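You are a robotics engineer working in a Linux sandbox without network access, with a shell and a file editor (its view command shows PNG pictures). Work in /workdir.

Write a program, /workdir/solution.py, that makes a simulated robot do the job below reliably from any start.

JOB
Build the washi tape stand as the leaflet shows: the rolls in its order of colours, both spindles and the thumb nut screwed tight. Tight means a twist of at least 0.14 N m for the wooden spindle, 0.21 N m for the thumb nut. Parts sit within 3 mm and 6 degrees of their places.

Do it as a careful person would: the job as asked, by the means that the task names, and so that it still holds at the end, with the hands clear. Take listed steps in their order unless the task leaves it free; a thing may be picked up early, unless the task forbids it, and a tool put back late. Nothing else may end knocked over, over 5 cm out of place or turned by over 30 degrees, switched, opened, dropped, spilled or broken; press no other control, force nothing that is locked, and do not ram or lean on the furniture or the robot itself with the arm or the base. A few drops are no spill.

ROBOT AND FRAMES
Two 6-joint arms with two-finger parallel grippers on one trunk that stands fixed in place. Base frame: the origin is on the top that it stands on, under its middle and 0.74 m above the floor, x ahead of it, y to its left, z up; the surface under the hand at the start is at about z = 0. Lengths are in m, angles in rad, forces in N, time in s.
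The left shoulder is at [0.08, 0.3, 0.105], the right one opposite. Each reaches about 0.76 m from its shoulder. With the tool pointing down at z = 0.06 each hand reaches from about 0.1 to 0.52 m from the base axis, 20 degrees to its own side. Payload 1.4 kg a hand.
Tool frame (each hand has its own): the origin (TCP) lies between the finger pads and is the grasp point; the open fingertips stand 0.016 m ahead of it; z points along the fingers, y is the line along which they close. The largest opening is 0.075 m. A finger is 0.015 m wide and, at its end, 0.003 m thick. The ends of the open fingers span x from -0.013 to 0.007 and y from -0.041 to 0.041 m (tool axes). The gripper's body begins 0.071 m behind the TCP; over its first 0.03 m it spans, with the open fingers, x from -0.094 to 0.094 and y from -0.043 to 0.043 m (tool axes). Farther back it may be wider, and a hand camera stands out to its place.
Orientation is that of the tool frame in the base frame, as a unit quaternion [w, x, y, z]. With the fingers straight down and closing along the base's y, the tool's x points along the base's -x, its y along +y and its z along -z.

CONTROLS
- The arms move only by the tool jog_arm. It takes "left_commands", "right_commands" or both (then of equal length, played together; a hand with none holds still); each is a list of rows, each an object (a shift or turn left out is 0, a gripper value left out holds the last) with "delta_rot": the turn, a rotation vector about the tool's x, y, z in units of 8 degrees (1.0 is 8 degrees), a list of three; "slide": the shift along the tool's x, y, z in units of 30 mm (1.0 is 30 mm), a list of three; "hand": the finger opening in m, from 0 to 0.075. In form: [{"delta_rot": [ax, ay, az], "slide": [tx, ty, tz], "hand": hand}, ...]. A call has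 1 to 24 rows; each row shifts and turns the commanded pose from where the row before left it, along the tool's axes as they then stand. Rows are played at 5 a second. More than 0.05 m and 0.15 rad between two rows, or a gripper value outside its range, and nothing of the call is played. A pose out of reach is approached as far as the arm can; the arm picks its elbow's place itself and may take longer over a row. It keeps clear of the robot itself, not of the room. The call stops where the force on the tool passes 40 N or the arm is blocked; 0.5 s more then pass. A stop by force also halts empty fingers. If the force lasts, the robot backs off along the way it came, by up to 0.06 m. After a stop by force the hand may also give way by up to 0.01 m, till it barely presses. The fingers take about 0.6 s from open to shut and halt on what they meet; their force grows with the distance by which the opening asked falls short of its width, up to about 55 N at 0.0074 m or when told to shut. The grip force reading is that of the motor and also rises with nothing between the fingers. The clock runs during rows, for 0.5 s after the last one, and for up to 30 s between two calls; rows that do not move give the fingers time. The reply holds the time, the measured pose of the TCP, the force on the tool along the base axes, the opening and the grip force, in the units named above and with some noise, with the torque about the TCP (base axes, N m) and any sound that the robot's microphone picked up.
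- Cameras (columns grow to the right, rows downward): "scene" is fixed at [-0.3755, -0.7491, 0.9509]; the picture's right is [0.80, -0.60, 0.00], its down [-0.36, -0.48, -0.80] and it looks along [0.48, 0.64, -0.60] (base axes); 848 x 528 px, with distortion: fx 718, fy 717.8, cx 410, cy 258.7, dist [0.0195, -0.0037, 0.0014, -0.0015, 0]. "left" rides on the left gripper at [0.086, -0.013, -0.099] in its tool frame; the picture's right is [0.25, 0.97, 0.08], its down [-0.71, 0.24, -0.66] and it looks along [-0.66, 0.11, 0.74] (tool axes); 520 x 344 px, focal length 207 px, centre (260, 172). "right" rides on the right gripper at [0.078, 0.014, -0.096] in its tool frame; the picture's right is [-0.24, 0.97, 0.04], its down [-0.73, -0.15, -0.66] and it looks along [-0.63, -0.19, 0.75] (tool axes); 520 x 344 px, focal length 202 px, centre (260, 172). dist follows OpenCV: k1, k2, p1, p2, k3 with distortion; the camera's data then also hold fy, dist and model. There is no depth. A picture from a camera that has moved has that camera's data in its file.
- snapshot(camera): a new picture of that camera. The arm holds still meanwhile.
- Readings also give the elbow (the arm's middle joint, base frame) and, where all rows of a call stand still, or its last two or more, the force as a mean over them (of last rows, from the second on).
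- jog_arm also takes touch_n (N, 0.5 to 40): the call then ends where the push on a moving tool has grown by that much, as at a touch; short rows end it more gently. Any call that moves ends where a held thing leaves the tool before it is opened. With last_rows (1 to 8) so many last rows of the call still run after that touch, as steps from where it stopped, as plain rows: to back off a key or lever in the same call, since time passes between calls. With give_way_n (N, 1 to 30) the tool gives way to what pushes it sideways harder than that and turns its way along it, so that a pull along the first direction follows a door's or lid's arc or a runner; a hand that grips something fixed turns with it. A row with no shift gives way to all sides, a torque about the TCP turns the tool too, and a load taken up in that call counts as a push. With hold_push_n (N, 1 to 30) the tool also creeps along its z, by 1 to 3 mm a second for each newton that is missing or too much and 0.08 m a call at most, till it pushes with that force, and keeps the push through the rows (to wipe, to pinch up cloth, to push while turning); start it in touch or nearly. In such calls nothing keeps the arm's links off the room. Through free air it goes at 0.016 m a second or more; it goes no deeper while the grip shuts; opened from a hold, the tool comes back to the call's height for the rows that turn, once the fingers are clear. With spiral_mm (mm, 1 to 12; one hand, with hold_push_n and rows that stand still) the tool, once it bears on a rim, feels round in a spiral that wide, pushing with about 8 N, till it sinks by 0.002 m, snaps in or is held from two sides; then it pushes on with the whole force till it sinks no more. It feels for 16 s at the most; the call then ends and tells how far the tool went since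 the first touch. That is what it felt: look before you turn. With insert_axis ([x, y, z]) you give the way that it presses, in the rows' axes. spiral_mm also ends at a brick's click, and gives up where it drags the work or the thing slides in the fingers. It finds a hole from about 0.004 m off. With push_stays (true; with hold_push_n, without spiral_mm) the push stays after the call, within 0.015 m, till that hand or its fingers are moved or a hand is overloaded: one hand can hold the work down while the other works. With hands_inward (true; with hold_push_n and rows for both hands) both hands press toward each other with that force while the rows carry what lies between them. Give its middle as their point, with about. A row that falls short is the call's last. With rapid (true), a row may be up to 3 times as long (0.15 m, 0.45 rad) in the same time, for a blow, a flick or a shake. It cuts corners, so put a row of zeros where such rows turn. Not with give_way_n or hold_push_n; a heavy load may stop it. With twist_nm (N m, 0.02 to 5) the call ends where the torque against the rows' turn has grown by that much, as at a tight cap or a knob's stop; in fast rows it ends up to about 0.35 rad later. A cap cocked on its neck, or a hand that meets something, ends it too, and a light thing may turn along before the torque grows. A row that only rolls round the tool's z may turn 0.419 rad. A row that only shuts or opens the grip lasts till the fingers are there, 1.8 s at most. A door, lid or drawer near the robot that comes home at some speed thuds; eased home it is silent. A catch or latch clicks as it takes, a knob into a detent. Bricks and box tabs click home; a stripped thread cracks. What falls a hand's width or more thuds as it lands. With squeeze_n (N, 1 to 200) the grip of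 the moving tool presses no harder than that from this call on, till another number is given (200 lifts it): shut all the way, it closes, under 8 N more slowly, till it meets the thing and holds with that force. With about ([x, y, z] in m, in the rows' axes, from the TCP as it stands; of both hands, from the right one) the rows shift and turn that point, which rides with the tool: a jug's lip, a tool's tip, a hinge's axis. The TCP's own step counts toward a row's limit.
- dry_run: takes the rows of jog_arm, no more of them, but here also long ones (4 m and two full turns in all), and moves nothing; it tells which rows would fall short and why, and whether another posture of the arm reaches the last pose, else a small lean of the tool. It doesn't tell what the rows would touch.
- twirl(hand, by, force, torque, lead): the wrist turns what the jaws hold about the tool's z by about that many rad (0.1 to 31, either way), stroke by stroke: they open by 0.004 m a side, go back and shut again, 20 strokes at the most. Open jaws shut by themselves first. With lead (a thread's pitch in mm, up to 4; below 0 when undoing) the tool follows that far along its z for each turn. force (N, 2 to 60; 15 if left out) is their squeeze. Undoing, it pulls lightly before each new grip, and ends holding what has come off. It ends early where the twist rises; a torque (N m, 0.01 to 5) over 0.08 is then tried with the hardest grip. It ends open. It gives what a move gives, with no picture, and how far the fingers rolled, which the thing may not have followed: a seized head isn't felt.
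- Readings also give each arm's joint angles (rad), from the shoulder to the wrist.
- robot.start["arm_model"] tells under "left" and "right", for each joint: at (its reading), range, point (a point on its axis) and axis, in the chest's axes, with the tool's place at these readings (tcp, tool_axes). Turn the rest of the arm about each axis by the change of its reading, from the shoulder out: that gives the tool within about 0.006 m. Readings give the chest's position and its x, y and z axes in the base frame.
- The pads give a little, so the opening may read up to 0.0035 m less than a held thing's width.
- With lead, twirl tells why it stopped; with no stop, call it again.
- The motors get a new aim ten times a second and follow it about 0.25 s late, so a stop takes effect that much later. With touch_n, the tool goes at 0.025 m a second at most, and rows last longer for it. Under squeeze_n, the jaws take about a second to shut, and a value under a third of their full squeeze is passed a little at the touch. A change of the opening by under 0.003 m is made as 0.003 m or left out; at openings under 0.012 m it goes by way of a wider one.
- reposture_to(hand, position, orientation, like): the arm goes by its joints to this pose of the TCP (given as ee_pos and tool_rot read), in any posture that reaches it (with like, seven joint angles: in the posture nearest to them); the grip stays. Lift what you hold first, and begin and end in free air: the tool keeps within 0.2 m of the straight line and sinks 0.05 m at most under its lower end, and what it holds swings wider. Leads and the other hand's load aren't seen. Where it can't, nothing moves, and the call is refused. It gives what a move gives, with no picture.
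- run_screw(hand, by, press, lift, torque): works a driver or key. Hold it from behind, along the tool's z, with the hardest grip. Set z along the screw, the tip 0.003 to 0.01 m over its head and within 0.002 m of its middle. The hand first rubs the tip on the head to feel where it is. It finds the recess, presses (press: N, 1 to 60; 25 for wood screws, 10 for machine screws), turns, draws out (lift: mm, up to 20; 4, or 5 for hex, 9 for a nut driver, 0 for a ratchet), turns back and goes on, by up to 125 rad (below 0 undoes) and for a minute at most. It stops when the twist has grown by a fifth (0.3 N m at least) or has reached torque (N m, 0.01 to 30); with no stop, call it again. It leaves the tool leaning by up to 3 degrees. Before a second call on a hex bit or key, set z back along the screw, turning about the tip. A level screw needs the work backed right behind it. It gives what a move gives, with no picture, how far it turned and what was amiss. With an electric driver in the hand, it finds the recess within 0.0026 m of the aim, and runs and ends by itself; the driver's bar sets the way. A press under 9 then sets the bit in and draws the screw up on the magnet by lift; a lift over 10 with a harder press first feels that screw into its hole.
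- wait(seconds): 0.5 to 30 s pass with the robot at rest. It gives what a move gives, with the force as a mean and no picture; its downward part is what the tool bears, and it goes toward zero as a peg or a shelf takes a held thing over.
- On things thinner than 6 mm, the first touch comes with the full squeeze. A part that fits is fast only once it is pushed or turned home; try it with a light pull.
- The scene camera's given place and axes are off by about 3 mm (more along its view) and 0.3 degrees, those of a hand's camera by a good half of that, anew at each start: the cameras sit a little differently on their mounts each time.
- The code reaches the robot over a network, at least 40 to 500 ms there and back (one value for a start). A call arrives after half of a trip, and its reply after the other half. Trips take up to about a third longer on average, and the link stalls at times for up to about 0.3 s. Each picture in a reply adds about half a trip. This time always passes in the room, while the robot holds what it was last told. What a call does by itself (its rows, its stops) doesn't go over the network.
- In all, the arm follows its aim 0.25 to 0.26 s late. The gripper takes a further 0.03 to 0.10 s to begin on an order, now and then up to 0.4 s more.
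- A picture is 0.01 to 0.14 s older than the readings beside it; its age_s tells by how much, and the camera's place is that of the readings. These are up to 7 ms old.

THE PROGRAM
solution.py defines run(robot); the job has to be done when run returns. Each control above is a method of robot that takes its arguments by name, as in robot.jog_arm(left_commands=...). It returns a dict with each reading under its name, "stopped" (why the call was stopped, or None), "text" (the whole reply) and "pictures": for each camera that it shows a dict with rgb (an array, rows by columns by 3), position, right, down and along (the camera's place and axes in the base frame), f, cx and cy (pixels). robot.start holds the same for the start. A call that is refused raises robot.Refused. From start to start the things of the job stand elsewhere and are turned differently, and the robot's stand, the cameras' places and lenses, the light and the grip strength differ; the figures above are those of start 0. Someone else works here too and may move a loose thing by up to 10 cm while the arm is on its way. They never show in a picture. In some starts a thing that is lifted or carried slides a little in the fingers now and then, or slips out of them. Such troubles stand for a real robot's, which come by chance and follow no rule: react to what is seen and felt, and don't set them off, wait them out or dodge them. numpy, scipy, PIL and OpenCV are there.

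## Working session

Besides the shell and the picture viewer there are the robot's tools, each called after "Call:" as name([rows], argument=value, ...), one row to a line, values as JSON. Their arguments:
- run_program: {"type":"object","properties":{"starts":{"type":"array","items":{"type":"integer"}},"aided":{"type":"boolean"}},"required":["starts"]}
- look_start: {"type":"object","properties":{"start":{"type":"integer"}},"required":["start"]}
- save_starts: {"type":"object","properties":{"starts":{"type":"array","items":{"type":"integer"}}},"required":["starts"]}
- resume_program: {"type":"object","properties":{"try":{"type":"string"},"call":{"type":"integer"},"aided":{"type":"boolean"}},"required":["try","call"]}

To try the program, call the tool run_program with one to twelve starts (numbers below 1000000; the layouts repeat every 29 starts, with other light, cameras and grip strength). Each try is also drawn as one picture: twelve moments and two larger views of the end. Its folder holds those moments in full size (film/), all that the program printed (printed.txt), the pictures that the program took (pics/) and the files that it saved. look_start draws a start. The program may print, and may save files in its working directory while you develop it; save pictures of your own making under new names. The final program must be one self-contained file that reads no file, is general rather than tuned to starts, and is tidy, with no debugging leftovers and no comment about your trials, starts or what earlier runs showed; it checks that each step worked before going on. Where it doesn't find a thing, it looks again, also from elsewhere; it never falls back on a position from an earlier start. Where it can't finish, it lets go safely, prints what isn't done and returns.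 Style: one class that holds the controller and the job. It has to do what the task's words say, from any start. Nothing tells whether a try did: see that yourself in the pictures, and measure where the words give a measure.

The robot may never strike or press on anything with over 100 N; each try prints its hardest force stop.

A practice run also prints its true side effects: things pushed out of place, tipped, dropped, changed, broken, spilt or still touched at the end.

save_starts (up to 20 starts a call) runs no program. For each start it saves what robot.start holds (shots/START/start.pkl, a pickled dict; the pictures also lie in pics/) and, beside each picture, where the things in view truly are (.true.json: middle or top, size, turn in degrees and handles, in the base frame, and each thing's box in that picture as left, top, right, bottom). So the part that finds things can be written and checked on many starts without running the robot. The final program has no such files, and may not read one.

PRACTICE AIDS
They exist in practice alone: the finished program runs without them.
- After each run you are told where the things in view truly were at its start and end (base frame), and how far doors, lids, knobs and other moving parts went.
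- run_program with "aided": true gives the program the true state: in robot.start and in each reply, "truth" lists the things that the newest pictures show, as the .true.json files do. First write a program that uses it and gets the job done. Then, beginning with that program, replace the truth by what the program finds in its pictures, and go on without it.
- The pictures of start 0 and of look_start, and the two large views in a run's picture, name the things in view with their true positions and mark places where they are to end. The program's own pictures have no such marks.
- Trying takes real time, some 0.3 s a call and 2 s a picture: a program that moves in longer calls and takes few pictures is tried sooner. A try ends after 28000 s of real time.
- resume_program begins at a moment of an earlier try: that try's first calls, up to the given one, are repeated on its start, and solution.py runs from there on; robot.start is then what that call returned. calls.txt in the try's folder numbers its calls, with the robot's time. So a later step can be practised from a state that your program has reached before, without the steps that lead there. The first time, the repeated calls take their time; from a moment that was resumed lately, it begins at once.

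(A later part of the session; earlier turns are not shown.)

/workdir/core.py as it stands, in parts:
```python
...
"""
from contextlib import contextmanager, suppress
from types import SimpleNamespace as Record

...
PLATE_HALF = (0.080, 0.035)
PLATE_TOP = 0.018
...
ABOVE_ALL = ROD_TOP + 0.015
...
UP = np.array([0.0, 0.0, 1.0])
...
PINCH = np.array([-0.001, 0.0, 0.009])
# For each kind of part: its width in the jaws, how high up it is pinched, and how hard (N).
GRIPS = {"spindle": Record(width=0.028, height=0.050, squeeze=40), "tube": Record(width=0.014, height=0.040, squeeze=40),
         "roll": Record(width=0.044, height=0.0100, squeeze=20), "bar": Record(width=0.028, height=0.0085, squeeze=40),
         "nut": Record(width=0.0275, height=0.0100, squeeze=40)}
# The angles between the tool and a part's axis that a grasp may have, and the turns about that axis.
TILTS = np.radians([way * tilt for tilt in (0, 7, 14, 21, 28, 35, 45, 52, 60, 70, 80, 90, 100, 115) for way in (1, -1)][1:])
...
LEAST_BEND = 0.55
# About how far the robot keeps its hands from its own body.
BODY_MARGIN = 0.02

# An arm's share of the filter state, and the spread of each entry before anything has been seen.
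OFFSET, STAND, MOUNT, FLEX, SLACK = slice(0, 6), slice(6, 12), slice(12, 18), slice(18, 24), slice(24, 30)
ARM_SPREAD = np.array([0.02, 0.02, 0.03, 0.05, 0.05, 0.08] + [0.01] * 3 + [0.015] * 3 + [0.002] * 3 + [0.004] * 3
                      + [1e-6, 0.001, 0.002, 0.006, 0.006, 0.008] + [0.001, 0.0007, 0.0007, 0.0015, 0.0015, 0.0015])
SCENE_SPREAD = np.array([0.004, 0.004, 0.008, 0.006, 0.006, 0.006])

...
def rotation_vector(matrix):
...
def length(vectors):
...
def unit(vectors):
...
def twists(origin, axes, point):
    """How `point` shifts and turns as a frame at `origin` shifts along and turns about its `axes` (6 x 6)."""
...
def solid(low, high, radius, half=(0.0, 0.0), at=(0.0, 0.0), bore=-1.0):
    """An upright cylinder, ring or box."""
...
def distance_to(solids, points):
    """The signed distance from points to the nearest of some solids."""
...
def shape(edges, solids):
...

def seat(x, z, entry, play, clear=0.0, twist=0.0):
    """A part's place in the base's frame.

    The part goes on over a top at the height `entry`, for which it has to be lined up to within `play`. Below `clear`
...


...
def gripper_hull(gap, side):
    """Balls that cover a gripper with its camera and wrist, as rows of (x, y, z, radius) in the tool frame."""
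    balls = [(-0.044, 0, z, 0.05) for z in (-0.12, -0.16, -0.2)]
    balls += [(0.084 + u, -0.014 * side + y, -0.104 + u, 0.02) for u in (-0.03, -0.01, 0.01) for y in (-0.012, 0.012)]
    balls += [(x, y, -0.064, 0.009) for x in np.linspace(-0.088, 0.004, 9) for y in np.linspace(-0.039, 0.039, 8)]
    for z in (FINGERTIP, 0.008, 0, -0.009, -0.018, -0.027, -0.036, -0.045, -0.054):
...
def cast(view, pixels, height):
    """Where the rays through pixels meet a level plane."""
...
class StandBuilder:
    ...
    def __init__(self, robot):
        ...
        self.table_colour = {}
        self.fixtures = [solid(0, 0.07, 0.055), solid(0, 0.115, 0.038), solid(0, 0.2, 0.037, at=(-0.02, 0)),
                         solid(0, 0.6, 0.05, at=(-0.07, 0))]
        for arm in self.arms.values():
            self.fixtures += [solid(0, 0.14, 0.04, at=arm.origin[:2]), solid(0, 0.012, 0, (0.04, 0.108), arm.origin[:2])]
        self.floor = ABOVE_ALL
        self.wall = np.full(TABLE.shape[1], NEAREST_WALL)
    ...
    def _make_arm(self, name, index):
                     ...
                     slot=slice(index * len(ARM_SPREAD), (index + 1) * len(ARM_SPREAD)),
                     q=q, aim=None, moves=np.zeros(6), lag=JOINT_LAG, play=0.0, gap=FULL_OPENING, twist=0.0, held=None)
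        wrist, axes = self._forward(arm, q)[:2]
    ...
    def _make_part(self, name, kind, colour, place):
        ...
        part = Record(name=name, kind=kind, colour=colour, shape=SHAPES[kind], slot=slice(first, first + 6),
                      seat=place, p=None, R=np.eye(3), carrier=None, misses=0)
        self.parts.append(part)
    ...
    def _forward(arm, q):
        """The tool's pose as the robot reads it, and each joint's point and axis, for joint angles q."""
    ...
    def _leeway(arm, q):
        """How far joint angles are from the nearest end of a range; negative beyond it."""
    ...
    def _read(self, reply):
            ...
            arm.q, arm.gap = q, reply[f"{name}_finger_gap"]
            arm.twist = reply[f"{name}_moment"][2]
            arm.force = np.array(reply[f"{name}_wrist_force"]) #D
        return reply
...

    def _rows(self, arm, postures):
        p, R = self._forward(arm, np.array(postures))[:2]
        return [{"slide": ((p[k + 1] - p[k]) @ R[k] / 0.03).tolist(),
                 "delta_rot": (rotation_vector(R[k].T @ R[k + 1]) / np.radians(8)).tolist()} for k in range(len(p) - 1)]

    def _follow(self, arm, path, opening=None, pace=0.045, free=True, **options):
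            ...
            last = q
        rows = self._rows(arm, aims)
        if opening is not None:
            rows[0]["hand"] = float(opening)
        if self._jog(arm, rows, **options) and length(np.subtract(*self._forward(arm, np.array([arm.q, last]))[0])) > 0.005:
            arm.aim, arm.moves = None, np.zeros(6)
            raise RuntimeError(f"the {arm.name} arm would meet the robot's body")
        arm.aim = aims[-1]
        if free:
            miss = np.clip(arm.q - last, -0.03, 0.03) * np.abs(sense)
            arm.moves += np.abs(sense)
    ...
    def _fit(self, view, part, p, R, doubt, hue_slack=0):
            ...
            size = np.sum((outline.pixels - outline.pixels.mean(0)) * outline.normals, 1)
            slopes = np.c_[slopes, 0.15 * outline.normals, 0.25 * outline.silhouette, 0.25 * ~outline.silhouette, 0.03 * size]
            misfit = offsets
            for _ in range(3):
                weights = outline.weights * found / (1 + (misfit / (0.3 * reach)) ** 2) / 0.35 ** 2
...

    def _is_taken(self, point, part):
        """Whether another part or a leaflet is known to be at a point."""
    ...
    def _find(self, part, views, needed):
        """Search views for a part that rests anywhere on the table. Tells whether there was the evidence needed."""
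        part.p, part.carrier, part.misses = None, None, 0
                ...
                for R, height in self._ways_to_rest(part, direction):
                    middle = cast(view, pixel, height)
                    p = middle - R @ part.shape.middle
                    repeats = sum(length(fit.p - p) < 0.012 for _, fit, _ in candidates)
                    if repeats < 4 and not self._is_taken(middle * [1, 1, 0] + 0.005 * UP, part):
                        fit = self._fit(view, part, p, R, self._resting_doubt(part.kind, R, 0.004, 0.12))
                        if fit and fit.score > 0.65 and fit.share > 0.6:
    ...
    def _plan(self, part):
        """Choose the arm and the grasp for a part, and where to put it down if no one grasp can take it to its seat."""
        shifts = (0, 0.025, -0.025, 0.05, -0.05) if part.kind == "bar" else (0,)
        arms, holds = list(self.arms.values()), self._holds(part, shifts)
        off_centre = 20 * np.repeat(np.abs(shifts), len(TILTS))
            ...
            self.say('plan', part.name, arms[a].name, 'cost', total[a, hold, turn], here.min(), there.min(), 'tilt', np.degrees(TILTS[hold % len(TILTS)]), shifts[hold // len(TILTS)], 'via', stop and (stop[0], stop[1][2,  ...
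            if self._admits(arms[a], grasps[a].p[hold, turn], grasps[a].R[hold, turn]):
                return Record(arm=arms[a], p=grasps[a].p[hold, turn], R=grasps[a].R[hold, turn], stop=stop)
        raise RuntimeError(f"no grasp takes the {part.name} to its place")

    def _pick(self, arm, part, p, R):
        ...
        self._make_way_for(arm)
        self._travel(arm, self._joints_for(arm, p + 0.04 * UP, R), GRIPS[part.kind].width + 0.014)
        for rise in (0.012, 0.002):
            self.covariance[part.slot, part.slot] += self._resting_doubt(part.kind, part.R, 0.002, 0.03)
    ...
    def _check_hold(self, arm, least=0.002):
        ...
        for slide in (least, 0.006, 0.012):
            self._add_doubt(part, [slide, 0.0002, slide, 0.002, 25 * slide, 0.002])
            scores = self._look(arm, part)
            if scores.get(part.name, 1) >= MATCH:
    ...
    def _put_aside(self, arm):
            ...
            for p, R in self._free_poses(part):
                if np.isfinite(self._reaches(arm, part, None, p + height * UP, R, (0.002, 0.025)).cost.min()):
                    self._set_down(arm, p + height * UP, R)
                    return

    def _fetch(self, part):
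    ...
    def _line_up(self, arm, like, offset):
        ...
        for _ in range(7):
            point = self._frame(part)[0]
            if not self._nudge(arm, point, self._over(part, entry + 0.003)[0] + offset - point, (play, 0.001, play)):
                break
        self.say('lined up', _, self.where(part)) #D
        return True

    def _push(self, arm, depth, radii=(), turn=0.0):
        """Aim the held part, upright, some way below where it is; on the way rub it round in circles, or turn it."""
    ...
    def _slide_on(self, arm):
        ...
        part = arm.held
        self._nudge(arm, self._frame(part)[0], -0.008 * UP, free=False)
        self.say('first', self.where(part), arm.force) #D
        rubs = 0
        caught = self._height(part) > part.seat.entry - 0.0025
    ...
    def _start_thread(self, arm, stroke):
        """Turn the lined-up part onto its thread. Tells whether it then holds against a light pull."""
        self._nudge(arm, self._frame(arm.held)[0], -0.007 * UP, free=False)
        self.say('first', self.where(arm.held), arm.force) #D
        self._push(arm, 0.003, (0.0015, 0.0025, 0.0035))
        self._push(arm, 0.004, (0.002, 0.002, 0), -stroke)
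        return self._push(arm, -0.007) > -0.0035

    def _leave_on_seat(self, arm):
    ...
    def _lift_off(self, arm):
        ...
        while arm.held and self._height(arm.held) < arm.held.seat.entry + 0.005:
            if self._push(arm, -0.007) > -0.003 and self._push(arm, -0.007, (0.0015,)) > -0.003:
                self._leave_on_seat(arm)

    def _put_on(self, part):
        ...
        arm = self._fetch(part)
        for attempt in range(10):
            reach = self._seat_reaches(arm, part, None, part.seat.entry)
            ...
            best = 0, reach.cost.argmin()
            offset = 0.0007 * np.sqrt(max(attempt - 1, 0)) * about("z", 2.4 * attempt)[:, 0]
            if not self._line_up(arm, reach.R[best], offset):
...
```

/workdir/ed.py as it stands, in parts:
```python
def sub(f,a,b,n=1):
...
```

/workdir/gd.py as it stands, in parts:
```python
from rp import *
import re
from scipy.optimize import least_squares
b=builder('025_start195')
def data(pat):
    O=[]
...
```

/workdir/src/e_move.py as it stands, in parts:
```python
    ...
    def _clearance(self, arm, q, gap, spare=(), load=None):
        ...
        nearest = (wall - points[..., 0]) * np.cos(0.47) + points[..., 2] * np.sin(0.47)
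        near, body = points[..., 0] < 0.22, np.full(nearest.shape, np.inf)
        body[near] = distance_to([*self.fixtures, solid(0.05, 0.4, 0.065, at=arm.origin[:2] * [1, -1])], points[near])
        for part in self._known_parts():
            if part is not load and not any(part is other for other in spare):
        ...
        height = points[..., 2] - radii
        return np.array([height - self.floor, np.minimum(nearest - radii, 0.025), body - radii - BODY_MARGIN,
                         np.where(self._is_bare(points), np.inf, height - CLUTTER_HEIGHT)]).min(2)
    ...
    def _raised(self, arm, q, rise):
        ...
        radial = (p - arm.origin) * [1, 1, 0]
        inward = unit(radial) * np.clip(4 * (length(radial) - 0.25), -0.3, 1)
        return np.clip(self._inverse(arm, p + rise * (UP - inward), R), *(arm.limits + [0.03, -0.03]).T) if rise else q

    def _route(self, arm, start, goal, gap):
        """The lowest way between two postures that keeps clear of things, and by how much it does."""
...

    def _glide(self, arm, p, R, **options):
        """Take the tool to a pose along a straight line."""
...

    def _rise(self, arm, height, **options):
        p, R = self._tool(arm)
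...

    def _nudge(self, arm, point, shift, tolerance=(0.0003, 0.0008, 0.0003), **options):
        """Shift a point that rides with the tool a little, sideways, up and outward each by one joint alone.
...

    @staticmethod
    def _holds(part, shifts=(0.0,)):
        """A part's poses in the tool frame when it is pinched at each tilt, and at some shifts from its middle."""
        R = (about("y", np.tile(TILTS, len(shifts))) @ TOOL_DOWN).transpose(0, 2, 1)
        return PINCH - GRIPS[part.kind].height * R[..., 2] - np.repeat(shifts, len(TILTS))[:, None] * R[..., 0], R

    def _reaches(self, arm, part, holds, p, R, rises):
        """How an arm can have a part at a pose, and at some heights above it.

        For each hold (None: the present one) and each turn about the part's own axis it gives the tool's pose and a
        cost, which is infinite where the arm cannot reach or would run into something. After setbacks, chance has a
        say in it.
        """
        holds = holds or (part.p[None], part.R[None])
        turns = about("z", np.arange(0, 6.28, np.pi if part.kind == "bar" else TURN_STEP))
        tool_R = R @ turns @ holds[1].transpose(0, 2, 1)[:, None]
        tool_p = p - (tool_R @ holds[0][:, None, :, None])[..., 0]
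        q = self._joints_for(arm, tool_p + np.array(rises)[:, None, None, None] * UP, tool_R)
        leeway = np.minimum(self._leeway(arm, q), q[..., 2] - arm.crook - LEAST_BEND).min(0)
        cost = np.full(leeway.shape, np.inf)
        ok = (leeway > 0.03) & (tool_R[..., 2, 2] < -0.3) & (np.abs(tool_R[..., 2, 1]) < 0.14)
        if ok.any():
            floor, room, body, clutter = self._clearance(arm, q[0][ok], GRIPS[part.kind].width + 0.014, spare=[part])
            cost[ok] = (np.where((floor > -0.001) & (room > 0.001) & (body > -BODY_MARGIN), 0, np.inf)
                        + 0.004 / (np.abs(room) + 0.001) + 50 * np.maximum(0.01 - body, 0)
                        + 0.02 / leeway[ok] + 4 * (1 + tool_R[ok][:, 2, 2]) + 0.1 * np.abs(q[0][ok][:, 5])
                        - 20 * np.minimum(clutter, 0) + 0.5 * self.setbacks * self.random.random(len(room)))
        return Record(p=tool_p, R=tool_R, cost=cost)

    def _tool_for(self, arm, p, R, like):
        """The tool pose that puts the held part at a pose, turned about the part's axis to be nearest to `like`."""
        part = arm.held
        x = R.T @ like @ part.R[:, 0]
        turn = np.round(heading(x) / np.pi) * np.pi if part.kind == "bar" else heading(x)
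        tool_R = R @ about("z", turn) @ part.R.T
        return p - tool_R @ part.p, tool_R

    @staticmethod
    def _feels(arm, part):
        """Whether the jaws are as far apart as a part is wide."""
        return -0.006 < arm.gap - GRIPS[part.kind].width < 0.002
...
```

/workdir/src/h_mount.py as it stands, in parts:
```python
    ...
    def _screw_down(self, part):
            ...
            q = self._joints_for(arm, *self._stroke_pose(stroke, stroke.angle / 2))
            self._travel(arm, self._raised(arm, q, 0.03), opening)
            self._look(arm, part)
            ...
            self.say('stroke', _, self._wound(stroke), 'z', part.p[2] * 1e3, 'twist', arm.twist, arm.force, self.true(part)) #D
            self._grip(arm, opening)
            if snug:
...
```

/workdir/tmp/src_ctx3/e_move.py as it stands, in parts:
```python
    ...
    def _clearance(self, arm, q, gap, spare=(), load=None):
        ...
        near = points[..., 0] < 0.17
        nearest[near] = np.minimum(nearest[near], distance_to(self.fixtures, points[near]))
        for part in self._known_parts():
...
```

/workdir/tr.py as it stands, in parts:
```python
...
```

View /workdir/tmp/m1.png

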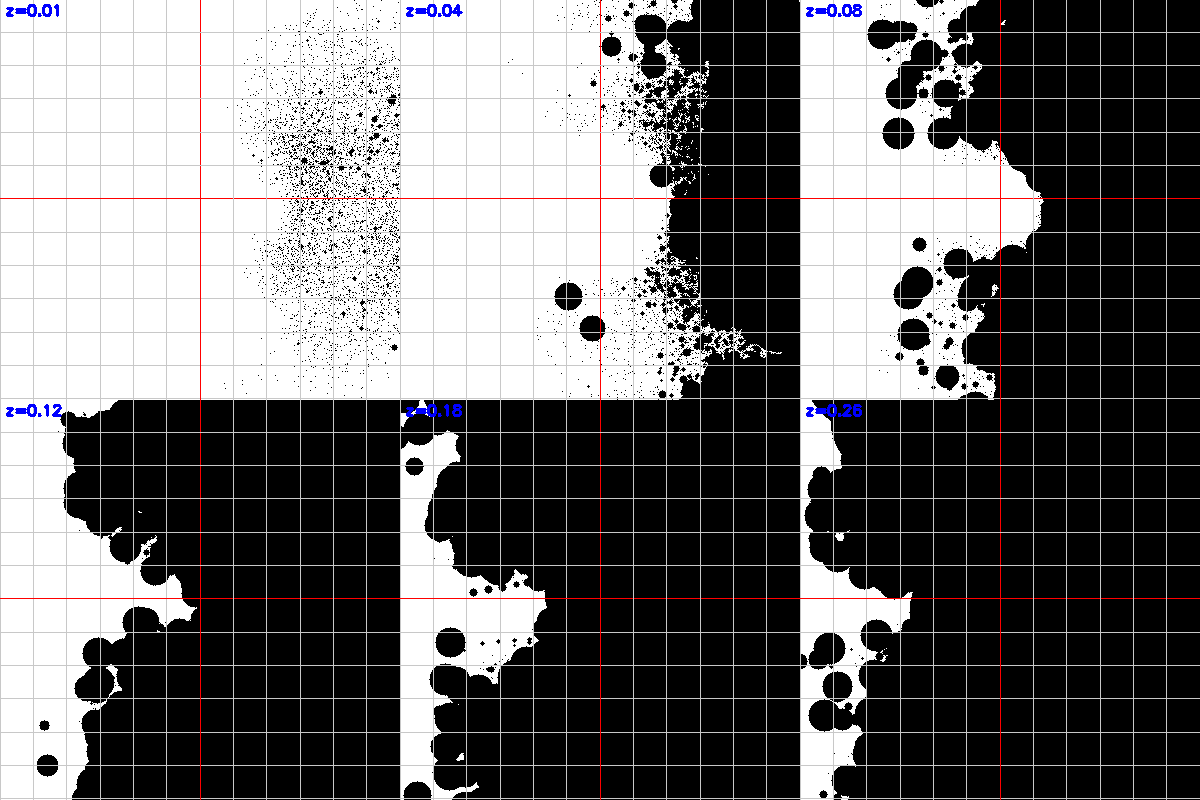

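```bash
cd /workdir && cat rp.py | head -40; ls -d runs/*_start0 runs/*_start1 | while read d; do echo $d $(ls $d | grep -c ck_); done; cat g9.py; cat full.py
```

```text
"""replay of logged looks"""
import glob,functools
from dev import *
from mont import mont
@functools.lru_cache(3)
def load(run):
    run=glob.glob('runs/'+run+'*')[0]
    log=pickle.load(open(run+'/log.pkl','rb'));base,S=pickle.load(open(run+'/states.pkl','rb'))
    return run,log,base,{s[0]:s for s in S}
def dec(pic): return dict(pic,rgb=cv2.imdecode(pic['rgb'],1))
@functools.lru_cache(3)
def builder(run):
    run,log,base,S=load(run)
    n,b=pickle.load(open(sorted(glob.glob(run+'/ck_*.pkl'))[0],'rb'))
    for part in b.parts: part.shape=SHAPES[part.kind]
    return b
def replay(run,n):
    b=builder(run);run,log,base,S=load(run)
    _,p,R,gap,poses,seen,sc=S[n]
    k=n-base
    while 'left_ee_pos' not in log[k][2]: k-=1
    b._read(log[k][2])
    (cam,pic),=log[n-base][2]['pictures'].items()
    for part in b.parts:
        part.carrier=None;part.p,part.R=poses.get(part.name,(None,np.eye(3)))
    v=b._make_view(cam,dec(pic));v.p,v.R=p,R
    return b,v,sc
def draw(v,fits,box,z=3):
    im=(255*np.clip(v.image*0.7,0,1)**0.8).astype(np.uint8)[...,::-1]
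    im=cv2.resize(im,None,fx=z,fy=z,interpolation=cv2.INTER_CUBIC)
    for f in fits:
        if f:
            o,good=f.dbg
            for u,g in zip(o.pixels,good): cv2.circle(im,tuple((u*z+z/2).astype(int).tolist()),1,(0,255,0) if g else (0,0,255),-1)
    return im[z*box[1]:z*box[3],z*box[0]:z*box[2]]
if __name__=='__main__':
    ims=[];names=[]
    for item in sys.argv[1].split():
        run,n,key=item.split(':');b,v,sc=replay(run,int(n))
        P=[p for p in b.parts if key in p.name]
runs/018_start0 0
runs/028_start0 0
runs/028_start1 0
runs/029_start0 0
runs/029_start1 0
# planning feasibility for all layouts, from the truth
from dev import *
from tr import truth
StandBuilder.say=lambda *a:None;StandBuilder._admits=lambda *a:True
def from_truth(b,T):
    sp=iter(b.to_do[:2])
    for t in T:
        n=t['name'];c=np.array(t['centre']);R=about('z',np.radians(t['yaw']))
        if 'spindle' in n:
            R=R@about('y',np.pi/2);b._rest(next(sp),np.array([c[0],c[1],0.014])-R[:,2]*0.0365,R,0.001,0.02);continue
        for part in b.parts:
            if part.kind==n.split()[-1] and (part.kind!='roll' or part.colour in n): b._rest(part,c*[1,1,0],R,0.0005,0.01)
for i in eval(sys.argv[1]):
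    s=pickle.load(open(f'shots/{i}/start.pkl','rb'));b=StandBuilder(Record(start=s,dry=True));from_truth(b,truth(i));b.floor=0
    far=max((p.p+p.shape.edges[:,0]@p.R.T)[:,0].max() for p in b._known_parts());ym=max(p.p[1] for p in b._known_parts())
    b.wall[:]=far+0.015;b.bare=(TABLE[...,0]<far)&(TABLE[...,1]<ym+0.05)&(TABLE[...,1]>ym-0.6)|(b._room(TABLE)<0.014)
    if os.path.exists(f'tmp/b_{i+87}.pkl') and i!=15: c=pickle.load(open(f'tmp/b_{i+87}.pkl','rb'));b.bare=c.bare;b.wall=np.where(c.wall>0.411,c.wall,0.5)
    o=[];t=time.time()
    for part in b.to_do:
        w=part.name[:3]+':';seat=part.seat
        for k in range(4):
            if part.p is None: break
            try: pl=b._plan(part)
            except RuntimeError: w+='XXX';break
            c=b._clearance(pl.arm,b._joints_for(pl.arm,pl.p,pl.R)[None],GRIPS[part.kind].width+.014,spare=[part])[:,0]*1e3
            if c[2]<25 or c[1]<5: w+='(%d,%d)'%(c[1],min(c[2],99))
            w+=pl.arm.name[0].upper()+'%d'%np.degrees(np.arccos(np.clip(-pl.R[:,2]@part.R[:,2],-1,1))).round()
            if pl.stop is None:
                if seat.twist: w+='s%d'%np.degrees(b._plan_strokes(part).angle)
                break
            b._rest(part,*pl.stop)
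        b._seat(part,seat.z)
        if not w.endswith((':L0',':L7',':L14',':R0',':R7',':R14')): o.append(w)
    print(i,*o,flush=True)
import sys,glob; sys.path.insert(0,'/workdir')
from dev import *
def main(r): StandBuilder(r).build()
def run(robot): harness(robot,main)
```

```bash
cd /workdir && export OMP_NUM_THREADS=1 OPENBLAS_NUM_THREADS=1 && cat > gd4.py <<'EOF'
from gd import *
def guard(arm,q,gap,x):
    H=gripper_hull(gap,arm.side);grp=np.r_[[0]*3,[1]*6,[2]*72,[3]*(len(H)-81)];rad=H[:,3]+np.array([-.01,-.007,0,0])[grp]
    p,R,P,A=b._forward(arm,q);W=p[:,None]+H[:,:3]@R.transpose(0,2,1)
    L=W-arm.origin*[1,1,0]
    up=unit(P[:,2]-P[:,1]);fw=np.cross(A[:,1],up);U=(W-P[:,1:2])@np.stack([fw,A[:,1],up],-1)
    d=[distance_to([solid(-.1,x[0],0)],L)-x[1],distance_to([solid(0,x[2],0,(x[3],x[4]))],L),length(W-arm.origin-UP*x[5])-x[6],distance_to([solid(0,.3,0,(x[7],x[8]))],U)]
    return (np.array(d)-rad).min(2)
G=[(s,side,gap,pick(D,(D.own==1)&(D.side==side)&(D.gap==gap))) for s in (0,1) for D in [data('028_start%d'%s)] for side in (1,-1) for gap in (.075,.042)]
arms={1:b.left,-1:b.right}
x0=np.array([70,39,46,36,100,-8,67,22,31.])
def res(x,use):
    o=[]
    for s,side,gap,D in G:
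        d=guard(arms[side],D.q,gap,x/1e3)[use].min(0)*1e3;o.append(np.where(D.hit,d,np.minimum(d,0)))
    return np.r_[np.concatenate(o),.05*(x-x0)]
for use in ([0,1,2,3],[1,2,3],[1,2]):
    s=least_squares(res,x0,args=(use,),loss='soft_l1',f_scale=2,max_nfev=10,x_scale=5);hit=np.concatenate([g[3].hit for g in G]);r=s.fun[:len(hit)]
    print(use,s.x.round(1),np.percentile(r[hit],[1,5,25,50,75,95,99]).round(1))
    if len(use)==3: x=s.x/1e3
for s,side,gap,D in G:
    D=pick(D,D.hit);f=lambda q:guard(arms[side],q,gap,x)[1:].min(0)*1e3;r=f(D.q)
    J=np.array([(f(D.q+1e-3*e)-r)/1e-3 for e in np.eye(6)]).T;c=np.linalg.solve(J.T@J+np.eye(6)*1e4,-J.T@r)
    print(s,side,gap,len(r),r.mean().round(1),r.std().round(1),(r+J@c).std().round(1),np.degrees(c).round(1))
EOF
time python3 gd4.py
```

```text
[0, 1, 2, 3] [ 70.   18.2  51.7  34.7  98.6 -11.8  58.2  18.8  14.2] [-15.8  -9.2  -3.1   0.5   4.1   9.7  13.4]
[1, 2, 3] [ 70.   39.   52.9  33.9  98.5 -11.8  58.2  18.9  13.9] [-15.8  -9.2  -3.1   0.4   4.    9.7  13.7]
[1, 2] [ 70.   39.   53.5  34.2  98.4 -10.3  58.5  22.   31. ] [-15.9  -9.7  -3.    0.6   4.2  11.4  17.9]
0 1 0.075 157 1.3 6.8 6.5 [ 2.6 -0.8 -0.6  1.5  1.4  1.2]
0 1 0.042 153 0.9 6.1 5.8 [-0.6  1.6 -0.1  0.4  0.4  2.3]
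0 -1 0.075 157 1.0 4.9 4.5 [ 2.7  0.2 -0.3  0.9  1.5  2. ]
0 -1 0.042 158 0.6 5.1 5.0 [ 0.3 -0.4  0.1  0.2  0.2  0.9]
1 1 0.075 142 -0.9 6.7 6.4 [ 3.3 -1.6 -0.7  1.2  0.7 -0.2]
1 1 0.042 159 -0.6 5.1 4.9 [ 1.6  1.4 -0.8  0.9  0.9  1. ]
1 -1 0.075 158 0.7 4.8 4.7 [-0.2  0.1 -0.2  0.6 -0.2  0.6]
1 -1 0.042 154 -0.2 5.7 5.4 [ 1.1  1.3 -0.5  0.7  0.2  1.5]
real	0m51.443s
user	0m39.694s
sys	0m11.669s
```

```bash
cd /workdir && export OMP_NUM_THREADS=1 OPENBLAS_NUM_THREADS=1 && cp -r src tmp/src_ctx6 && cat > gd5.py <<'EOF'
from gd import *
D=data('028');D=pick(D,D.own==1);N=len(D.q)
H=np.array([gripper_hull(g,s) for g,s in zip(D.gap,D.side)]);W=D.p[:,None]+H[...,:3]@D.R.transpose(0,2,1)-D.o[:,None]
grp=np.r_[[0]*3,[1]*6,[2]*72,[3]*(H.shape[1]-81)];rad=H[...,3]+np.array([-.008,-.005,0,0])[grp]
def dist(x):
    x=x/1e3
    return np.array([distance_to([s],W)-rad for s in (solid(0,x[0],x[1]),solid(0,x[2],0,(x[3],x[4])),solid(0,x[5],x[6]))])
def res(x):
    d=dist(x).min((0,2))*1e3;return np.r_[np.where(D.hit,d,np.minimum(d,0)),.05*(x-x0)]
x0=np.array([120,55,53,34,98,150,35.])
s=least_squares(res,x0,loss='soft_l1',f_scale=3,max_nfev=10,x_scale=5)
d=dist(s.x);r=s.fun[:N];print(s.x.round(1),np.percentile(r[D.hit],[1,5,25,50,75,95,99]))
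wb=d.min(2).argmin(0);wg=grp[d.min(0).argmin(1)]
for i in range(3):
    for g in range(4):
        m=(wb==i)&(wg==g)&D.hit
        if m.sum(): print(i,['wrist','cam','body','finger'][g],m.sum(),r[m].mean().round(1),r[m].std().round(1))
m=D.hit&(D.p[:,2]<.03);print('low',m.sum(),np.percentile(r[m],[1,5,25,50,75,95,99]))
EOF
time python3 gd5.py; cat ed.py; cat tr.py
```

```text
[115.8  55.3  54.   34.7  98.1 151.9  36.7] [-17.85 -11.2   -3.27   0.64   4.41  10.7   15.78]
0 wrist 3 0.6 3.4
0 cam 254 -3.3 7.4
0 body 24 4.0 4.4
0 finger 449 1.6 6.7
1 cam 27 -3.7 8.1
1 body 10 0.0 3.1
1 finger 378 0.7 4.9
2 wrist 5 5.3 3.7
2 cam 63 5.0 4.7
2 body 3 1.2 8.4
2 finger 22 1.5 5.9
low 442 [-19.4  -14.78  -5.67  -1.67   2.61   9.02  14.55]
def sub(f,a,b,n=1):
    f='/workdir/src/'+f+'.py';s=open(f).read();assert a in s,(f,a);open(f,'w').write(s.replace(a,b,n))
import pickle
D=pickle.load(open('/workdir/tmp/truth.pkl','rb'))
def truth(i): return D[i%29]
real	0m10.929s
user	0m9.342s
sys	0m1.485s
```

```bash
cd /workdir && export OMP_NUM_THREADS=1 OPENBLAS_NUM_THREADS=1 && cat > tmp/e7a.py <<'EOF'
from ed import sub
sub('a_head','''# About how far the robot keeps its hands from its own body.
BODY_MARGIN = 0.02
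''','''# How well it is known where the robot stops a hand that nears its own body.
BODY_DOUBT = 0.016
''')
sub('a_head','''# For each kind of part: its width in the jaws, how high up it is pinched, and how hard (N).
GRIPS = {"spindle": Record(width=0.028, height=0.050, squeeze=40), "tube": Record(width=0.014, height=0.040, squeeze=40),
         "roll": Record(width=0.044, height=0.0100, squeeze=20), "bar": Record(width=0.028, height=0.0085, squeeze=40),
         "nut": Record(width=0.0275, height=0.0100, squeeze=40)}
''','''# For each kind of part: its width in the jaws, how high up it is pinched, and how hard (N). To be put down elsewhere,
# it may also be pinched at some shifts along its length.
GRIPS = {"spindle": Record(width=0.028, height=0.050, squeeze=40, shifts=(0, -0.018, -0.036)),
         "tube": Record(width=0.014, height=0.040, squeeze=40, shifts=(0, 0.016)),
         "roll": Record(width=0.044, height=0.010, squeeze=20, shifts=(0,)),
         "bar": Record(width=0.028, height=0.0085, squeeze=40, shifts=(0, 0.025, -0.025, 0.05, -0.05)),
         "nut": Record(width=0.0275, height=0.010, squeeze=40, shifts=(0,))}
''')
sub('a_head','''ARM_SPREAD = np.array([0.02, 0.02, 0.03, 0.05, 0.05, 0.08] + [0.01] * 3 + [0.015] * 3 + [0.002] * 3 + [0.004] * 3
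                      + [1e-6, 0.001, 0.002, 0.006, 0.006, 0.008] + [0.001, 0.0007, 0.0007, 0.0015, 0.0015, 0.0015])
''','''ARM_SPREAD = np.array([0.02, 0.02, 0.03, 0.05, 0.05, 0.08,
                       0.01, 0.01, 0.01, 0.015, 0.015, 0.015,
                       0.002, 0.002, 0.005, 0.004, 0.004, 0.004,
                       1e-6, 0.001, 0.002, 0.008, 0.02, 0.008,
                       0.001, 0.0007, 0.0007, 0.0015, 0.0015, 0.0015])
''')
sub('a_head','''    balls = [(-0.044, 0, z, 0.05) for z in (-0.12, -0.16, -0.2)]
    balls += [(0.084 + u, -0.014 * side + y, -0.104 + u, 0.02) for u in (-0.03, -0.01, 0.01) for y in (-0.012, 0.012)]
''','''    balls = [(-0.044, 0, z, 0.044) for z in (-0.12, -0.16, -0.2)]
    balls += [(0.084 + u, -0.014 * side + y, -0.104 + u, 0.015) for u in (-0.03, -0.01, 0.01) for y in (-0.012, 0.012)]
''')
sub('b_ctrl','''        self.fixtures = [solid(0, 0.07, 0.055), solid(0, 0.115, 0.038), solid(0, 0.2, 0.037, at=(-0.02, 0)),
                         solid(0, 0.6, 0.05, at=(-0.07, 0))]
        for arm in self.arms.values():
            self.fixtures += [solid(0, 0.14, 0.04, at=arm.origin[:2]), solid(0, 0.012, 0, (0.04, 0.108), arm.origin[:2])]
''','''        self.feet = [solid(0, high, radius, half, arm.origin[:2])
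                     for arm in self.arms.values() for high, radius, half in FOOT]
''')
sub('a_head','''

def seat(x, z,''','''# The robot's trunk, and the (height, radius, half sides) of the solids that make up an arm's foot.
TRUNK = [solid(0, 0.07, 0.055), solid(0, 0.115, 0.038), solid(0, 0.2, 0.035, at=(-0.02, 0)),
         solid(0, 0.6, 0.045, at=(-0.07, 0))]
FOOT = [(0.054, 0.005, (0.03, 0.096)), (0.116, 0.055, (0, 0)), (0.15, 0.036, (0, 0))]


def seat(x, z,''')
sub('f_survey','distance_to(self.fixtures,','distance_to(TRUNK + self.feet,')
sub('b_ctrl','twist=0.0, held=None)','twist=0.0, pull=0.0, held=None)')
sub('b_ctrl','''            arm.twist = reply[f"{name}_moment"][2]
''','''            arm.twist, arm.pull = reply[f"{name}_moment"][2], -reply[f"{name}_wrist_force"][2]
''')
sub('b_ctrl','''        if self._jog(arm, rows, **options) and length(np.subtract(*self._forward(arm, np.array([arm.q, last]))[0])) > 0.005:
            arm.aim, arm.moves = None, np.zeros(6)
            raise RuntimeError(f"the {arm.name} arm would meet the robot's body")
        arm.aim = aims[-1]
        if free:
''','''        shied = self._jog(arm, rows, **options)
        short = length(self._forward(arm, arm.q)[0] - self._forward(arm, last)[0])
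        arm.aim = aims[-1]
        if shied and short > 0.004:
            arm.aim, arm.moves = None, np.zeros(6)
            self.say('shied', short * 1e3) #D
            if short > 0.012:
                raise RuntimeError(f"the {arm.name} arm would meet the robot's body")
        elif free:
''')
sub('e_move','''        near, body = points[..., 0] < 0.22, np.full(nearest.shape, np.inf)
        body[near] = distance_to([*self.fixtures, solid(0.05, 0.4, 0.065, at=arm.origin[:2] * [1, -1])], points[near])
''','''        near, body = points[..., 0] < 0.2, np.full(nearest.shape, np.inf)
        if near.any():
            # The robot guards the arms' feet by where it reads the hand to be.
            read, (p, R) = points.copy(), self._forward(arm, q)[:2]
            read[:, :len(balls)] = p[:, None] + balls[:, :3] @ R.transpose(0, 2, 1)
            parked = solid(0.1, 0.4, 0.07, at=arm.origin[:2] * [1, -1])
            body[near] = np.minimum(distance_to([*TRUNK, parked], points[near]), distance_to(self.feet, read[near]))
''')
sub('e_move','body - radii - BODY_MARGIN,','body - radii,')
sub('e_move','np.clip(4 * (length(radial) - 0.25), -0.3, 1)','np.interp(length(radial), [0.12, 0.25, 0.5], [-0.8, 0, 1])')
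s=open('src/e_move.py').read()
a=s.index('    def _route(');c=s.index('    def _glide(')
s=s[:a]+'''    @staticmethod
    def _way(path):
        """Postures at short steps along a path of postures."""
        return np.concatenate([np.linspace(a, b, int(np.abs(b - a) @ [16, 16, 12, 8, 8, 4]) + 2)[1:]
                               for a, b in zip(path, path[1:])])

    def _route(self, arm, goal, gap):
        """The lowest path to a posture that keeps clear of things, and by how much it fails to."""
        ends = np.array([arm.q, goal])
        places = self._forward(arm, ends)[0]
        tight = np.minimum(self._clearance(arm, ends, gap, load=arm.held), np.c_[[0, 0, 0.01, 0]])[:, None] - 0.001

        def lack(path):
            way = self._way(path)
            wanted = np.minimum((tight + 0.2 * length(self._forward(arm, way)[0][:, None] - places)).min(2), 0.02)
            lacking = np.maximum(wanted - self._clearance(arm, way, gap, load=arm.held), 0).max(0)
            return lacking.max() + lacking.mean()

        best, least = None, np.inf
        for up, down in sorted(product((0, 0.03, 0.07, 0.12, 0.18), repeat=2), key=sum):
            path = np.array([arm.q, self._raised(arm, arm.q, up), self._raised(arm, goal, down), goal])
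            if least > 0.002 and (lacking := lack(path)) < least - 0.002:
                best, least = path, lacking
        if least > 0.004:
            best = np.insert(best, 2, best[1:3].mean(0), 0)
            self.say('bending route', least * 1e3) #D
        for _ in range(150):
            bend = self.random.normal(size=(len(best), 6)) * self.random.choice([0, 0.05, 0.3], (len(best), 1))
            path = np.r_[[arm.q], np.clip(best + bend, *(arm.limits + [0.03, -0.03]).T)[1:-1], [goal]]
            if least > 0.004 and (lacking := lack(path)) < least - 0.0003:
                best, least = path, lacking
        return [q for q, last in zip(best[1:-1], best) if (q != last).any() and (q != goal).any()] + [goal], least

    def _travel(self, arm, goal, opening=None):
        opening = None if arm.held else opening
        gap = arm.gap if opening is None else max(opening, arm.gap)
        if self._leeway(arm, goal) < -0.15:
            raise RuntimeError("a pose is out of reach")
        path, lacking = self._route(arm, goal, gap)
        if lacking > 0.004: self.say('tight route', lacking * 1e3) #D
        self._follow(arm, path, opening)

    def _admits(self, arm, p, R):
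        """Whether the robot lets its tool come to a pose that may be near its own body."""
        q = self._joints_for(arm, p + np.outer([0.015, 0], UP), R)
        if self._clearance(arm, q, arm.gap)[2].min() > BODY_DOUBT:
            return True
        self._make_way_for(arm)
        way = self._way([arm.q, *self._route(arm, q[0], arm.gap)[0]])
        rows = self._rows(arm, [arm.q, *way[np.linspace(0, len(way) - 1, 23).astype(int)], q[1]])
        return not re.search(r"\\b2[34](,| \\()", self.robot.dry_run(**{f"{arm.name}_commands": rows})["text"])

'''+s[c:]
a=s.index('    def _rise(');c=s.index('    def _nudge(')
s=s[:a]+'''    def _headroom(self, arm, p, R, height):
        """How much of a height the tool can go straight up from a pose, within reach and off the robot's body."""
        heights = np.linspace(0, height, 9)
        q = self._joints_for(arm, p + np.outer(heights, UP), R)
        body = self._clearance(arm, q, arm.gap)[2]
        free = (self._leeway(arm, q) > -0.15) & (body > min(body[0] - 0.003, 0.008)) | (heights < 0.016)
        return heights[np.cumprod(free).sum() - 1]

    def _rise(self, arm, height):
        p, R = self._tool(arm)
        self._glide(arm, p + self._headroom(arm, p, R, height) * UP, R)

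    def _withdraw(self, arm):
        """Take a hand straight up from among the things."""
        self._rise(arm, max(ABOVE_ALL + 0.005 - self._tool(arm)[0][2], 0.01))

'''+s[c:]
open('src/e_move.py','w').write(s)
sub('a_head','from contextlib import contextmanager, suppress\n','import re\nfrom contextlib import contextmanager, suppress\nfrom itertools import product\n')
sub('e_move','''        return PINCH - GRIPS[part.kind].height * R[..., 2] - np.repeat(shifts, len(TILTS))[:, None] * R[..., 0], R
''','''        along = R[..., 0] if part.kind == "bar" else R[..., 2]
        return PINCH - GRIPS[part.kind].height * R[..., 2] - np.repeat(shifts, len(TILTS))[:, None] * along, R
''')
sub('e_move','at some shifts from its middle','at some shifts along its length')
sub('e_move','''            floor, room, body, clutter = self._clearance(arm, q[0][ok], GRIPS[part.kind].width + 0.014, spare=[part])
            cost[ok] = (np.where((floor > -0.001) & (room > 0.001) & (body > -BODY_MARGIN), 0, np.inf)
                        + 0.004 / (np.abs(room) + 0.001) + 50 * np.maximum(0.01 - body, 0)
''','''            floor, room, body, clutter = self._clearance(arm, q[0][ok], GRIPS[part.kind].width + 0.014, spare=[part])
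            cost[ok] = (np.where((floor > -0.001) & (room > 0.001) & (body > -BODY_DOUBT), 0, np.inf)
                        + 0.004 / (np.abs(room) + 0.001) + np.maximum(2 - body / BODY_DOUBT, 0) ** 3 / 2
''')
sub('g_carry','''        shifts = (0, 0.025, -0.025, 0.05, -0.05) if part.kind == "bar" else (0,)
''','''        shifts = GRIPS[part.kind].shifts
''')
sub('g_carry','150)]','30)]')
sub('g_carry','''        self._travel(arm, self._joints_for(arm, p + 0.04 * UP, R), GRIPS[part.kind].width + 0.014)
''','''        above = p + self._headroom(arm, p, R, 0.04) * UP
        self._travel(arm, self._joints_for(arm, above, R), GRIPS[part.kind].width + 0.014)
''')
sub('g_carry','''            self._add_doubt(part, [slide, 0.0002, slide, 0.002, 25 * slide, 0.002])
''','''            ways = np.c_[twists(PINCH, np.eye(3), part.p) * [0.3 * slide, 0.0002, 0.3 * slide, 0.002, 15 * slide, 0.002],
                         np.r_[slide * UP @ self._tool(arm)[1], 0, 0, 0]]
            self.covariance[part.slot, part.slot] += ways @ ways.T
''')
sub('g_carry','''                if np.isfinite(self._reaches(arm, part, None, p + height * UP, R, (0.002, 0.025)).cost.min()):
                    self._set_down(arm, p + height * UP, R)
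                    return
''','''                with suppress(RuntimeError):
                    self._set_down(arm, p + height * UP, R)
                if not arm.held or not self._feels(arm, part):
                    return
''')
sub('c_see','''            slopes = np.c_[slopes, 0.15 * outline.normals, 0.25 * outline.silhouette, 0.25 * ~outline.silhouette, 0.03 * size]
''','''            slopes = np.c_[slopes, 0.15 * outline.normals, 0.25 * outline.silhouette, 0.25 * ~outline.silhouette,
                           (0.03 if part.colour else 0.005) * size]
''')
sub('d_find','''                    middle = cast(view, pixel, height)
                    p = middle - R @ part.shape.middle
                    repeats = sum(length(fit.p - p) < 0.012 for _, fit, _ in candidates)
                    if repeats < 4 and not self._is_taken(middle * [1, 1, 0] + 0.005 * UP, part):
''','''                    middle = cast(view, pixel, height + PLATE_TOP)
                    if not self._is_over_plate(middle):
                        middle = cast(view, pixel, height)
                    p = middle - R @ part.shape.middle
                    repeats = sum(length(fit.p - p) < 0.012 for _, fit, _ in candidates)
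                    if repeats < 4 and not self._is_taken(middle + (0.007 - height) * UP, part):
''')
sub('d_find','''    def _is_taken(''','''    def _is_over_plate(self, point):
        return self.base.p is not None and (np.abs((point - self.base.p) @ self.base.R)[:2] < PLATE_HALF).all()

    def _is_taken(''')
sub('d_find','rests anywhere on the table. Tells','rests on the table or the base. Tells')
sub('h_mount','''            point = self._frame(part)[0]
            if not self._nudge(arm, point, self._over(part, entry + 0.003)[0] + offset - point, (play, 0.001, play)):
                break
''','''            point = self._frame(part)[0]
            joints, axes = self._true_arm(arm, arm.q)[2:]
            arc = np.cross(axes[1], point - joints[1])
            target = self._over(part, entry)[0] + offset + 0.003 * arc / arc[2]
            if not self._nudge(arm, point, target - point, (play, 0.001, play)):
                break
''')
sub('h_mount','''    def _push(''','''    def _lower(self, arm, depth):
        """Lower the held part by the shoulder alone, so that the other joints keep it lined up."""
        self._nudge(arm, self._frame(arm.held)[0], -depth * UP, (np.inf, 0, np.inf), free=False)
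        self.say('first', self.where(arm.held), arm.force) #D

    def _push(''')
sub('h_mount','''        self._nudge(arm, self._frame(part)[0], -0.008 * UP, free=False)
        self.say('first', self.where(part), arm.force) #D
''','''        self._lower(arm, 0.008)
''')
sub('h_mount','''        self._nudge(arm, self._frame(arm.held)[0], -0.007 * UP, free=False)
        self.say('first', self.where(arm.held), arm.force) #D
        self._push(arm, 0.003, (0.0015, 0.0025, 0.0035))
        self._push(arm, 0.004, (0.002, 0.002, 0), -stroke)
        return self._push(arm, -0.007) > -0.0035
''','''        self._lower(arm, 0.007)
        self._push(arm, 0.003, (0.002, 0.004, 0.006, 0.004, 0.002))
        self._push(arm, 0.004, (0.002, 0.002, 0), -stroke)
        return self._is_fast(arm)

    def _is_fast(self, arm, radii=()):
        """Whether the held part withstands a pull that is too light to lift the base."""
        risen = 0.0
        for pull in (0.007, 0.009, 0.011):
            risen -= self._push(arm, -pull, radii)
            if risen > 0.0045 or arm.pull > 4:
                break
        return risen <= 0.0045
''')
sub('h_mount','''            if self._push(arm, -0.007) > -0.003 and self._push(arm, -0.007, (0.0015,)) > -0.003:
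''','''            if self._is_fast(arm) and self._is_fast(arm, (0.002,)):
''')
sub('h_mount','for attempt in range(10):','for attempt in range(16):')
sub('h_mount','0.0007 * np.sqrt','0.001 * np.sqrt')
EOF
PYTHONPATH=. python3 tmp/e7a.py && python3 build.py && python3 --version && grep -n "\.pull" src/*.py | head; sed -i 's/if c\[2\]<25 or/if c[2]<16 or/' g9.py; (python3 g9.py 'range(0,15)' > tmp/o1 2>&1 & python3 g9.py 'range(15,29)' > tmp/o2 2>&1; wait; cat tmp/o1 tmp/o2)
```

```text
unused own in _relative_motion
unused lacking in _travel
unused self in _tool_for
Python 3.13.15
src/b_ctrl.py:250:            arm.twist, arm.pull = reply[f"{name}_moment"][2], -reply[f"{name}_wrist_force"][2]
src/c_see.py:221:            self._learn(motion, fit.information, fit.pull)
src/h_mount.py:112:            if risen > 0.0045 or arm.pull > 4:
0 lef:L100R45L0s119 rig:R45L7s165 yel:R35 pur:R21 thu:L7s224
1 lef:R45L7s180 rig:L90L45L0s105 gre:(25,15)L28 thu:L0s239
2 lef:R60L7s149 rig:R45L0s135 tea:L21 thu:L7s224
3 lef:R60L21s165 rig:(2,99)R60L7s194 thu:L0s239
4 lef:(1,25)L90R45L0s135 rig:L45L0s165 red:(3,13)L0 thu:L0s224
5 lef:R45L0s165 rig:R100R45L7s180 pin:R21 thu:L0s239
6 lef:R90R45L0s105 rig:R52L7s180 tea:L21 ora:L21 thu:L0s239
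7 lef:L60L0s149 rig:R100L45L0s180 red:L21 pin:L28 thu:L0s239
8 lef:L90R52L0s149 rig:(3,99)L60L7s149 kee:L7L0 thu:L0s239
9 lef:(3,47)L60L0s105 rig:R90R45L7s180 gre:L28 thu:L0s239
10 lef:L60L0s105 rig:L60L0s180 ora:L35 gre:R28 thu:L0s239
11 lef:L100R45L7s165 rig:R90R45L0s135 blu: gre:L21 thu:L0s224
12 lef:L52L0s165 rig:L90R45L7s135 ora:L21 thu:L0s224
13 lef:(3,99)L100R45L0s180 rig:L80L45L21s165 thu:L0s224
14 lef:L90R45L21s149 rig:L60L0s180 tea:R14L7 pur:L28 gre:L28 thu:L7s239
15 lef:R52L0s180 rig:L52L0s119 tea:L35 blu:L28 thu:L0s239
16 lef:L45L0s119 rig:L60L7s165 red:L35 thu:R0L7s239
17 lef:L52L0s135 rig:L52L7s165 thu:L0s239
18 lef:L52L0s165 rig:L100R45L14s149 tea:L21 ora:L28 gre:(25,12)L0 thu:R0L14s194
19 lef:R100R52L0s119 rig:L52L0s180 ora:(14,11)L14 pin:L21 thu:L0s224
20 lef:L100L45L0s180 rig:(1,99)R52R0s165 kee:L7L0 thu:L0s239
21 lef:R45R0s119 rig:L100R52L0s180 red:(4,22)L0 tea:R21 thu:R7s239
22 lef:L45L28s59 rig:R115L45L21s165 bra:L28 red:L28 tea:R35 ora:L28 yel:L28 gre:L28 kee:L21L21 thu:L28s59
23 lef:L90R45L0s194 rig:L52R0s165 thu:L0s224
24 lef:L90R45L0s149 rig:L45L7s165 pin:L21 thu:(25,0)L7s239
25 lef:L90L45L21s180 rig:L52L0s210 red:R28 tea:R0L7 yel:L21 thu:L0s224
26 lef:L52L0s165 rig:R52L7s180 thu:L0s239
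27 lef:L100R45L0s149 rig:L100R45L0s165 thu:
28 lef:L45R0s149 rig:L52L0s180 gre:L21 thu:
```

```bash
cd /workdir && export OMP_NUM_THREADS=1 OPENBLAS_NUM_THREADS=1 && cat > tmp/e7b.py <<'EOF'
from ed import sub
sub('a_head','import re\n','')
s=open('src/e_move.py').read()
a=s.index('    def _admits(');c=s.index('    def _glide(')
s=s[:a]+'''    def _admits(self, arm, p, R, gap):
        """Whether the robot lets its tool come to a pose that may be near its own body."""
        q = self._joints_for(arm, p + np.outer([0.015, 0], UP), R)
        if self._clearance(arm, q, gap)[2].min() > BODY_DOUBT:
            return True
        self._make_way_for(arm)
        way = self._way([arm.q, *self._route(arm, q[0], gap)])
        rows = self._rows(arm, [arm.q, *way[np.linspace(0, len(way) - 1, 23).astype(int)], q[1]], gap)
        return "last pose" not in self.robot.dry_run(**{f"{arm.name}_commands": rows})["text"]

'''+s[c:]
open('src/e_move.py','w').write(s)
sub('b_ctrl','''    def _rows(self, arm, postures):
        p, R = self._forward(arm, np.array(postures))[:2]
        return [{"slide": ((p[k + 1] - p[k]) @ R[k] / 0.03).tolist(),
                 "delta_rot": (rotation_vector(R[k].T @ R[k + 1]) / np.radians(8)).tolist()} for k in range(len(p) - 1)]
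''','''    def _rows(self, arm, postures, opening):
        """The rows that lead from the first of some postures through the others."""
        p, R = self._forward(arm, np.array(postures))[:2]
        turns = rotation_vector(R[:-1].transpose(0, 2, 1) @ R[1:])
        rows = [{"slide": (shift @ axes / 0.03).tolist(), "delta_rot": (turn / np.radians(8)).tolist()}
                for shift, axes, turn in zip(np.diff(p, axis=0), R, turns)]
        if opening is not None:
            rows[0]["hand"] = float(opening)
        return rows
''')
sub('b_ctrl','''        rows = self._rows(arm, aims)
        if opening is not None:
            rows[0]["hand"] = float(opening)
        shied = self._jog(arm, rows, **options)
''','''        shied = self._jog(arm, self._rows(arm, aims, opening), **options)
''')
sub('e_move','''        return [q for q, last in zip(best[1:-1], best) if (q != last).any() and (q != goal).any()] + [goal], least
''','''        if least > 0.004: self.say('tight route', least * 1e3) #D
        return [q for q, last in zip(best[1:-1], best) if (q != last).any() and (q != goal).any()] + [goal]
''')
sub('e_move','keeps clear of things, and by how much it fails to.','keeps clear of things. If no height is enough, it is bent round them.')
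sub('e_move','''        path, lacking = self._route(arm, goal, gap)
        if lacking > 0.004: self.say('tight route', lacking * 1e3) #D
        self._follow(arm, path, opening)
''','''        self._follow(arm, self._route(arm, goal, gap), opening)
''')
sub('g_carry','''            if self._admits(arms[a], grasps[a].p[hold, turn], grasps[a].R[hold, turn]):
                return Record(arm=arms[a], p=grasps[a].p[hold, turn], R=grasps[a].R[hold, turn], stop=stop)
''','''            plan = Record(arm=arms[a], p=grasps[a].p[hold, turn], R=grasps[a].R[hold, turn], stop=stop)
            if self._admits(plan.arm, plan.p, plan.R, part.opening):
                return plan
''')
sub('b_ctrl','''                      seat=place, p=None,''','''                      opening=GRIPS[kind].width + 0.014, seat=place, p=None,''')
import re,glob
for f in glob.glob('src/*.py'):
    s=open(f).read();s=re.sub(r'GRIPS\[part\.kind\]\.width \+ 0\.01[34]','part.opening',s);open(f,'w').write(s)
sub('h_mount','''        arm, opening = stroke.arm, part.opening
''','''        arm = stroke.arm
''')
s=open('src/h_mount.py').read();s=s.replace('(arm, opening)','(arm, part.opening)').replace('0.03), opening)','0.03), part.opening)');open('src/h_mount.py','w').write(s)
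EOF
PYTHONPATH=. python3 tmp/e7b.py && python3 build.py && cp full.py solution.py
```

```text
unused own in _relative_motion
unused self in _tool_for
```

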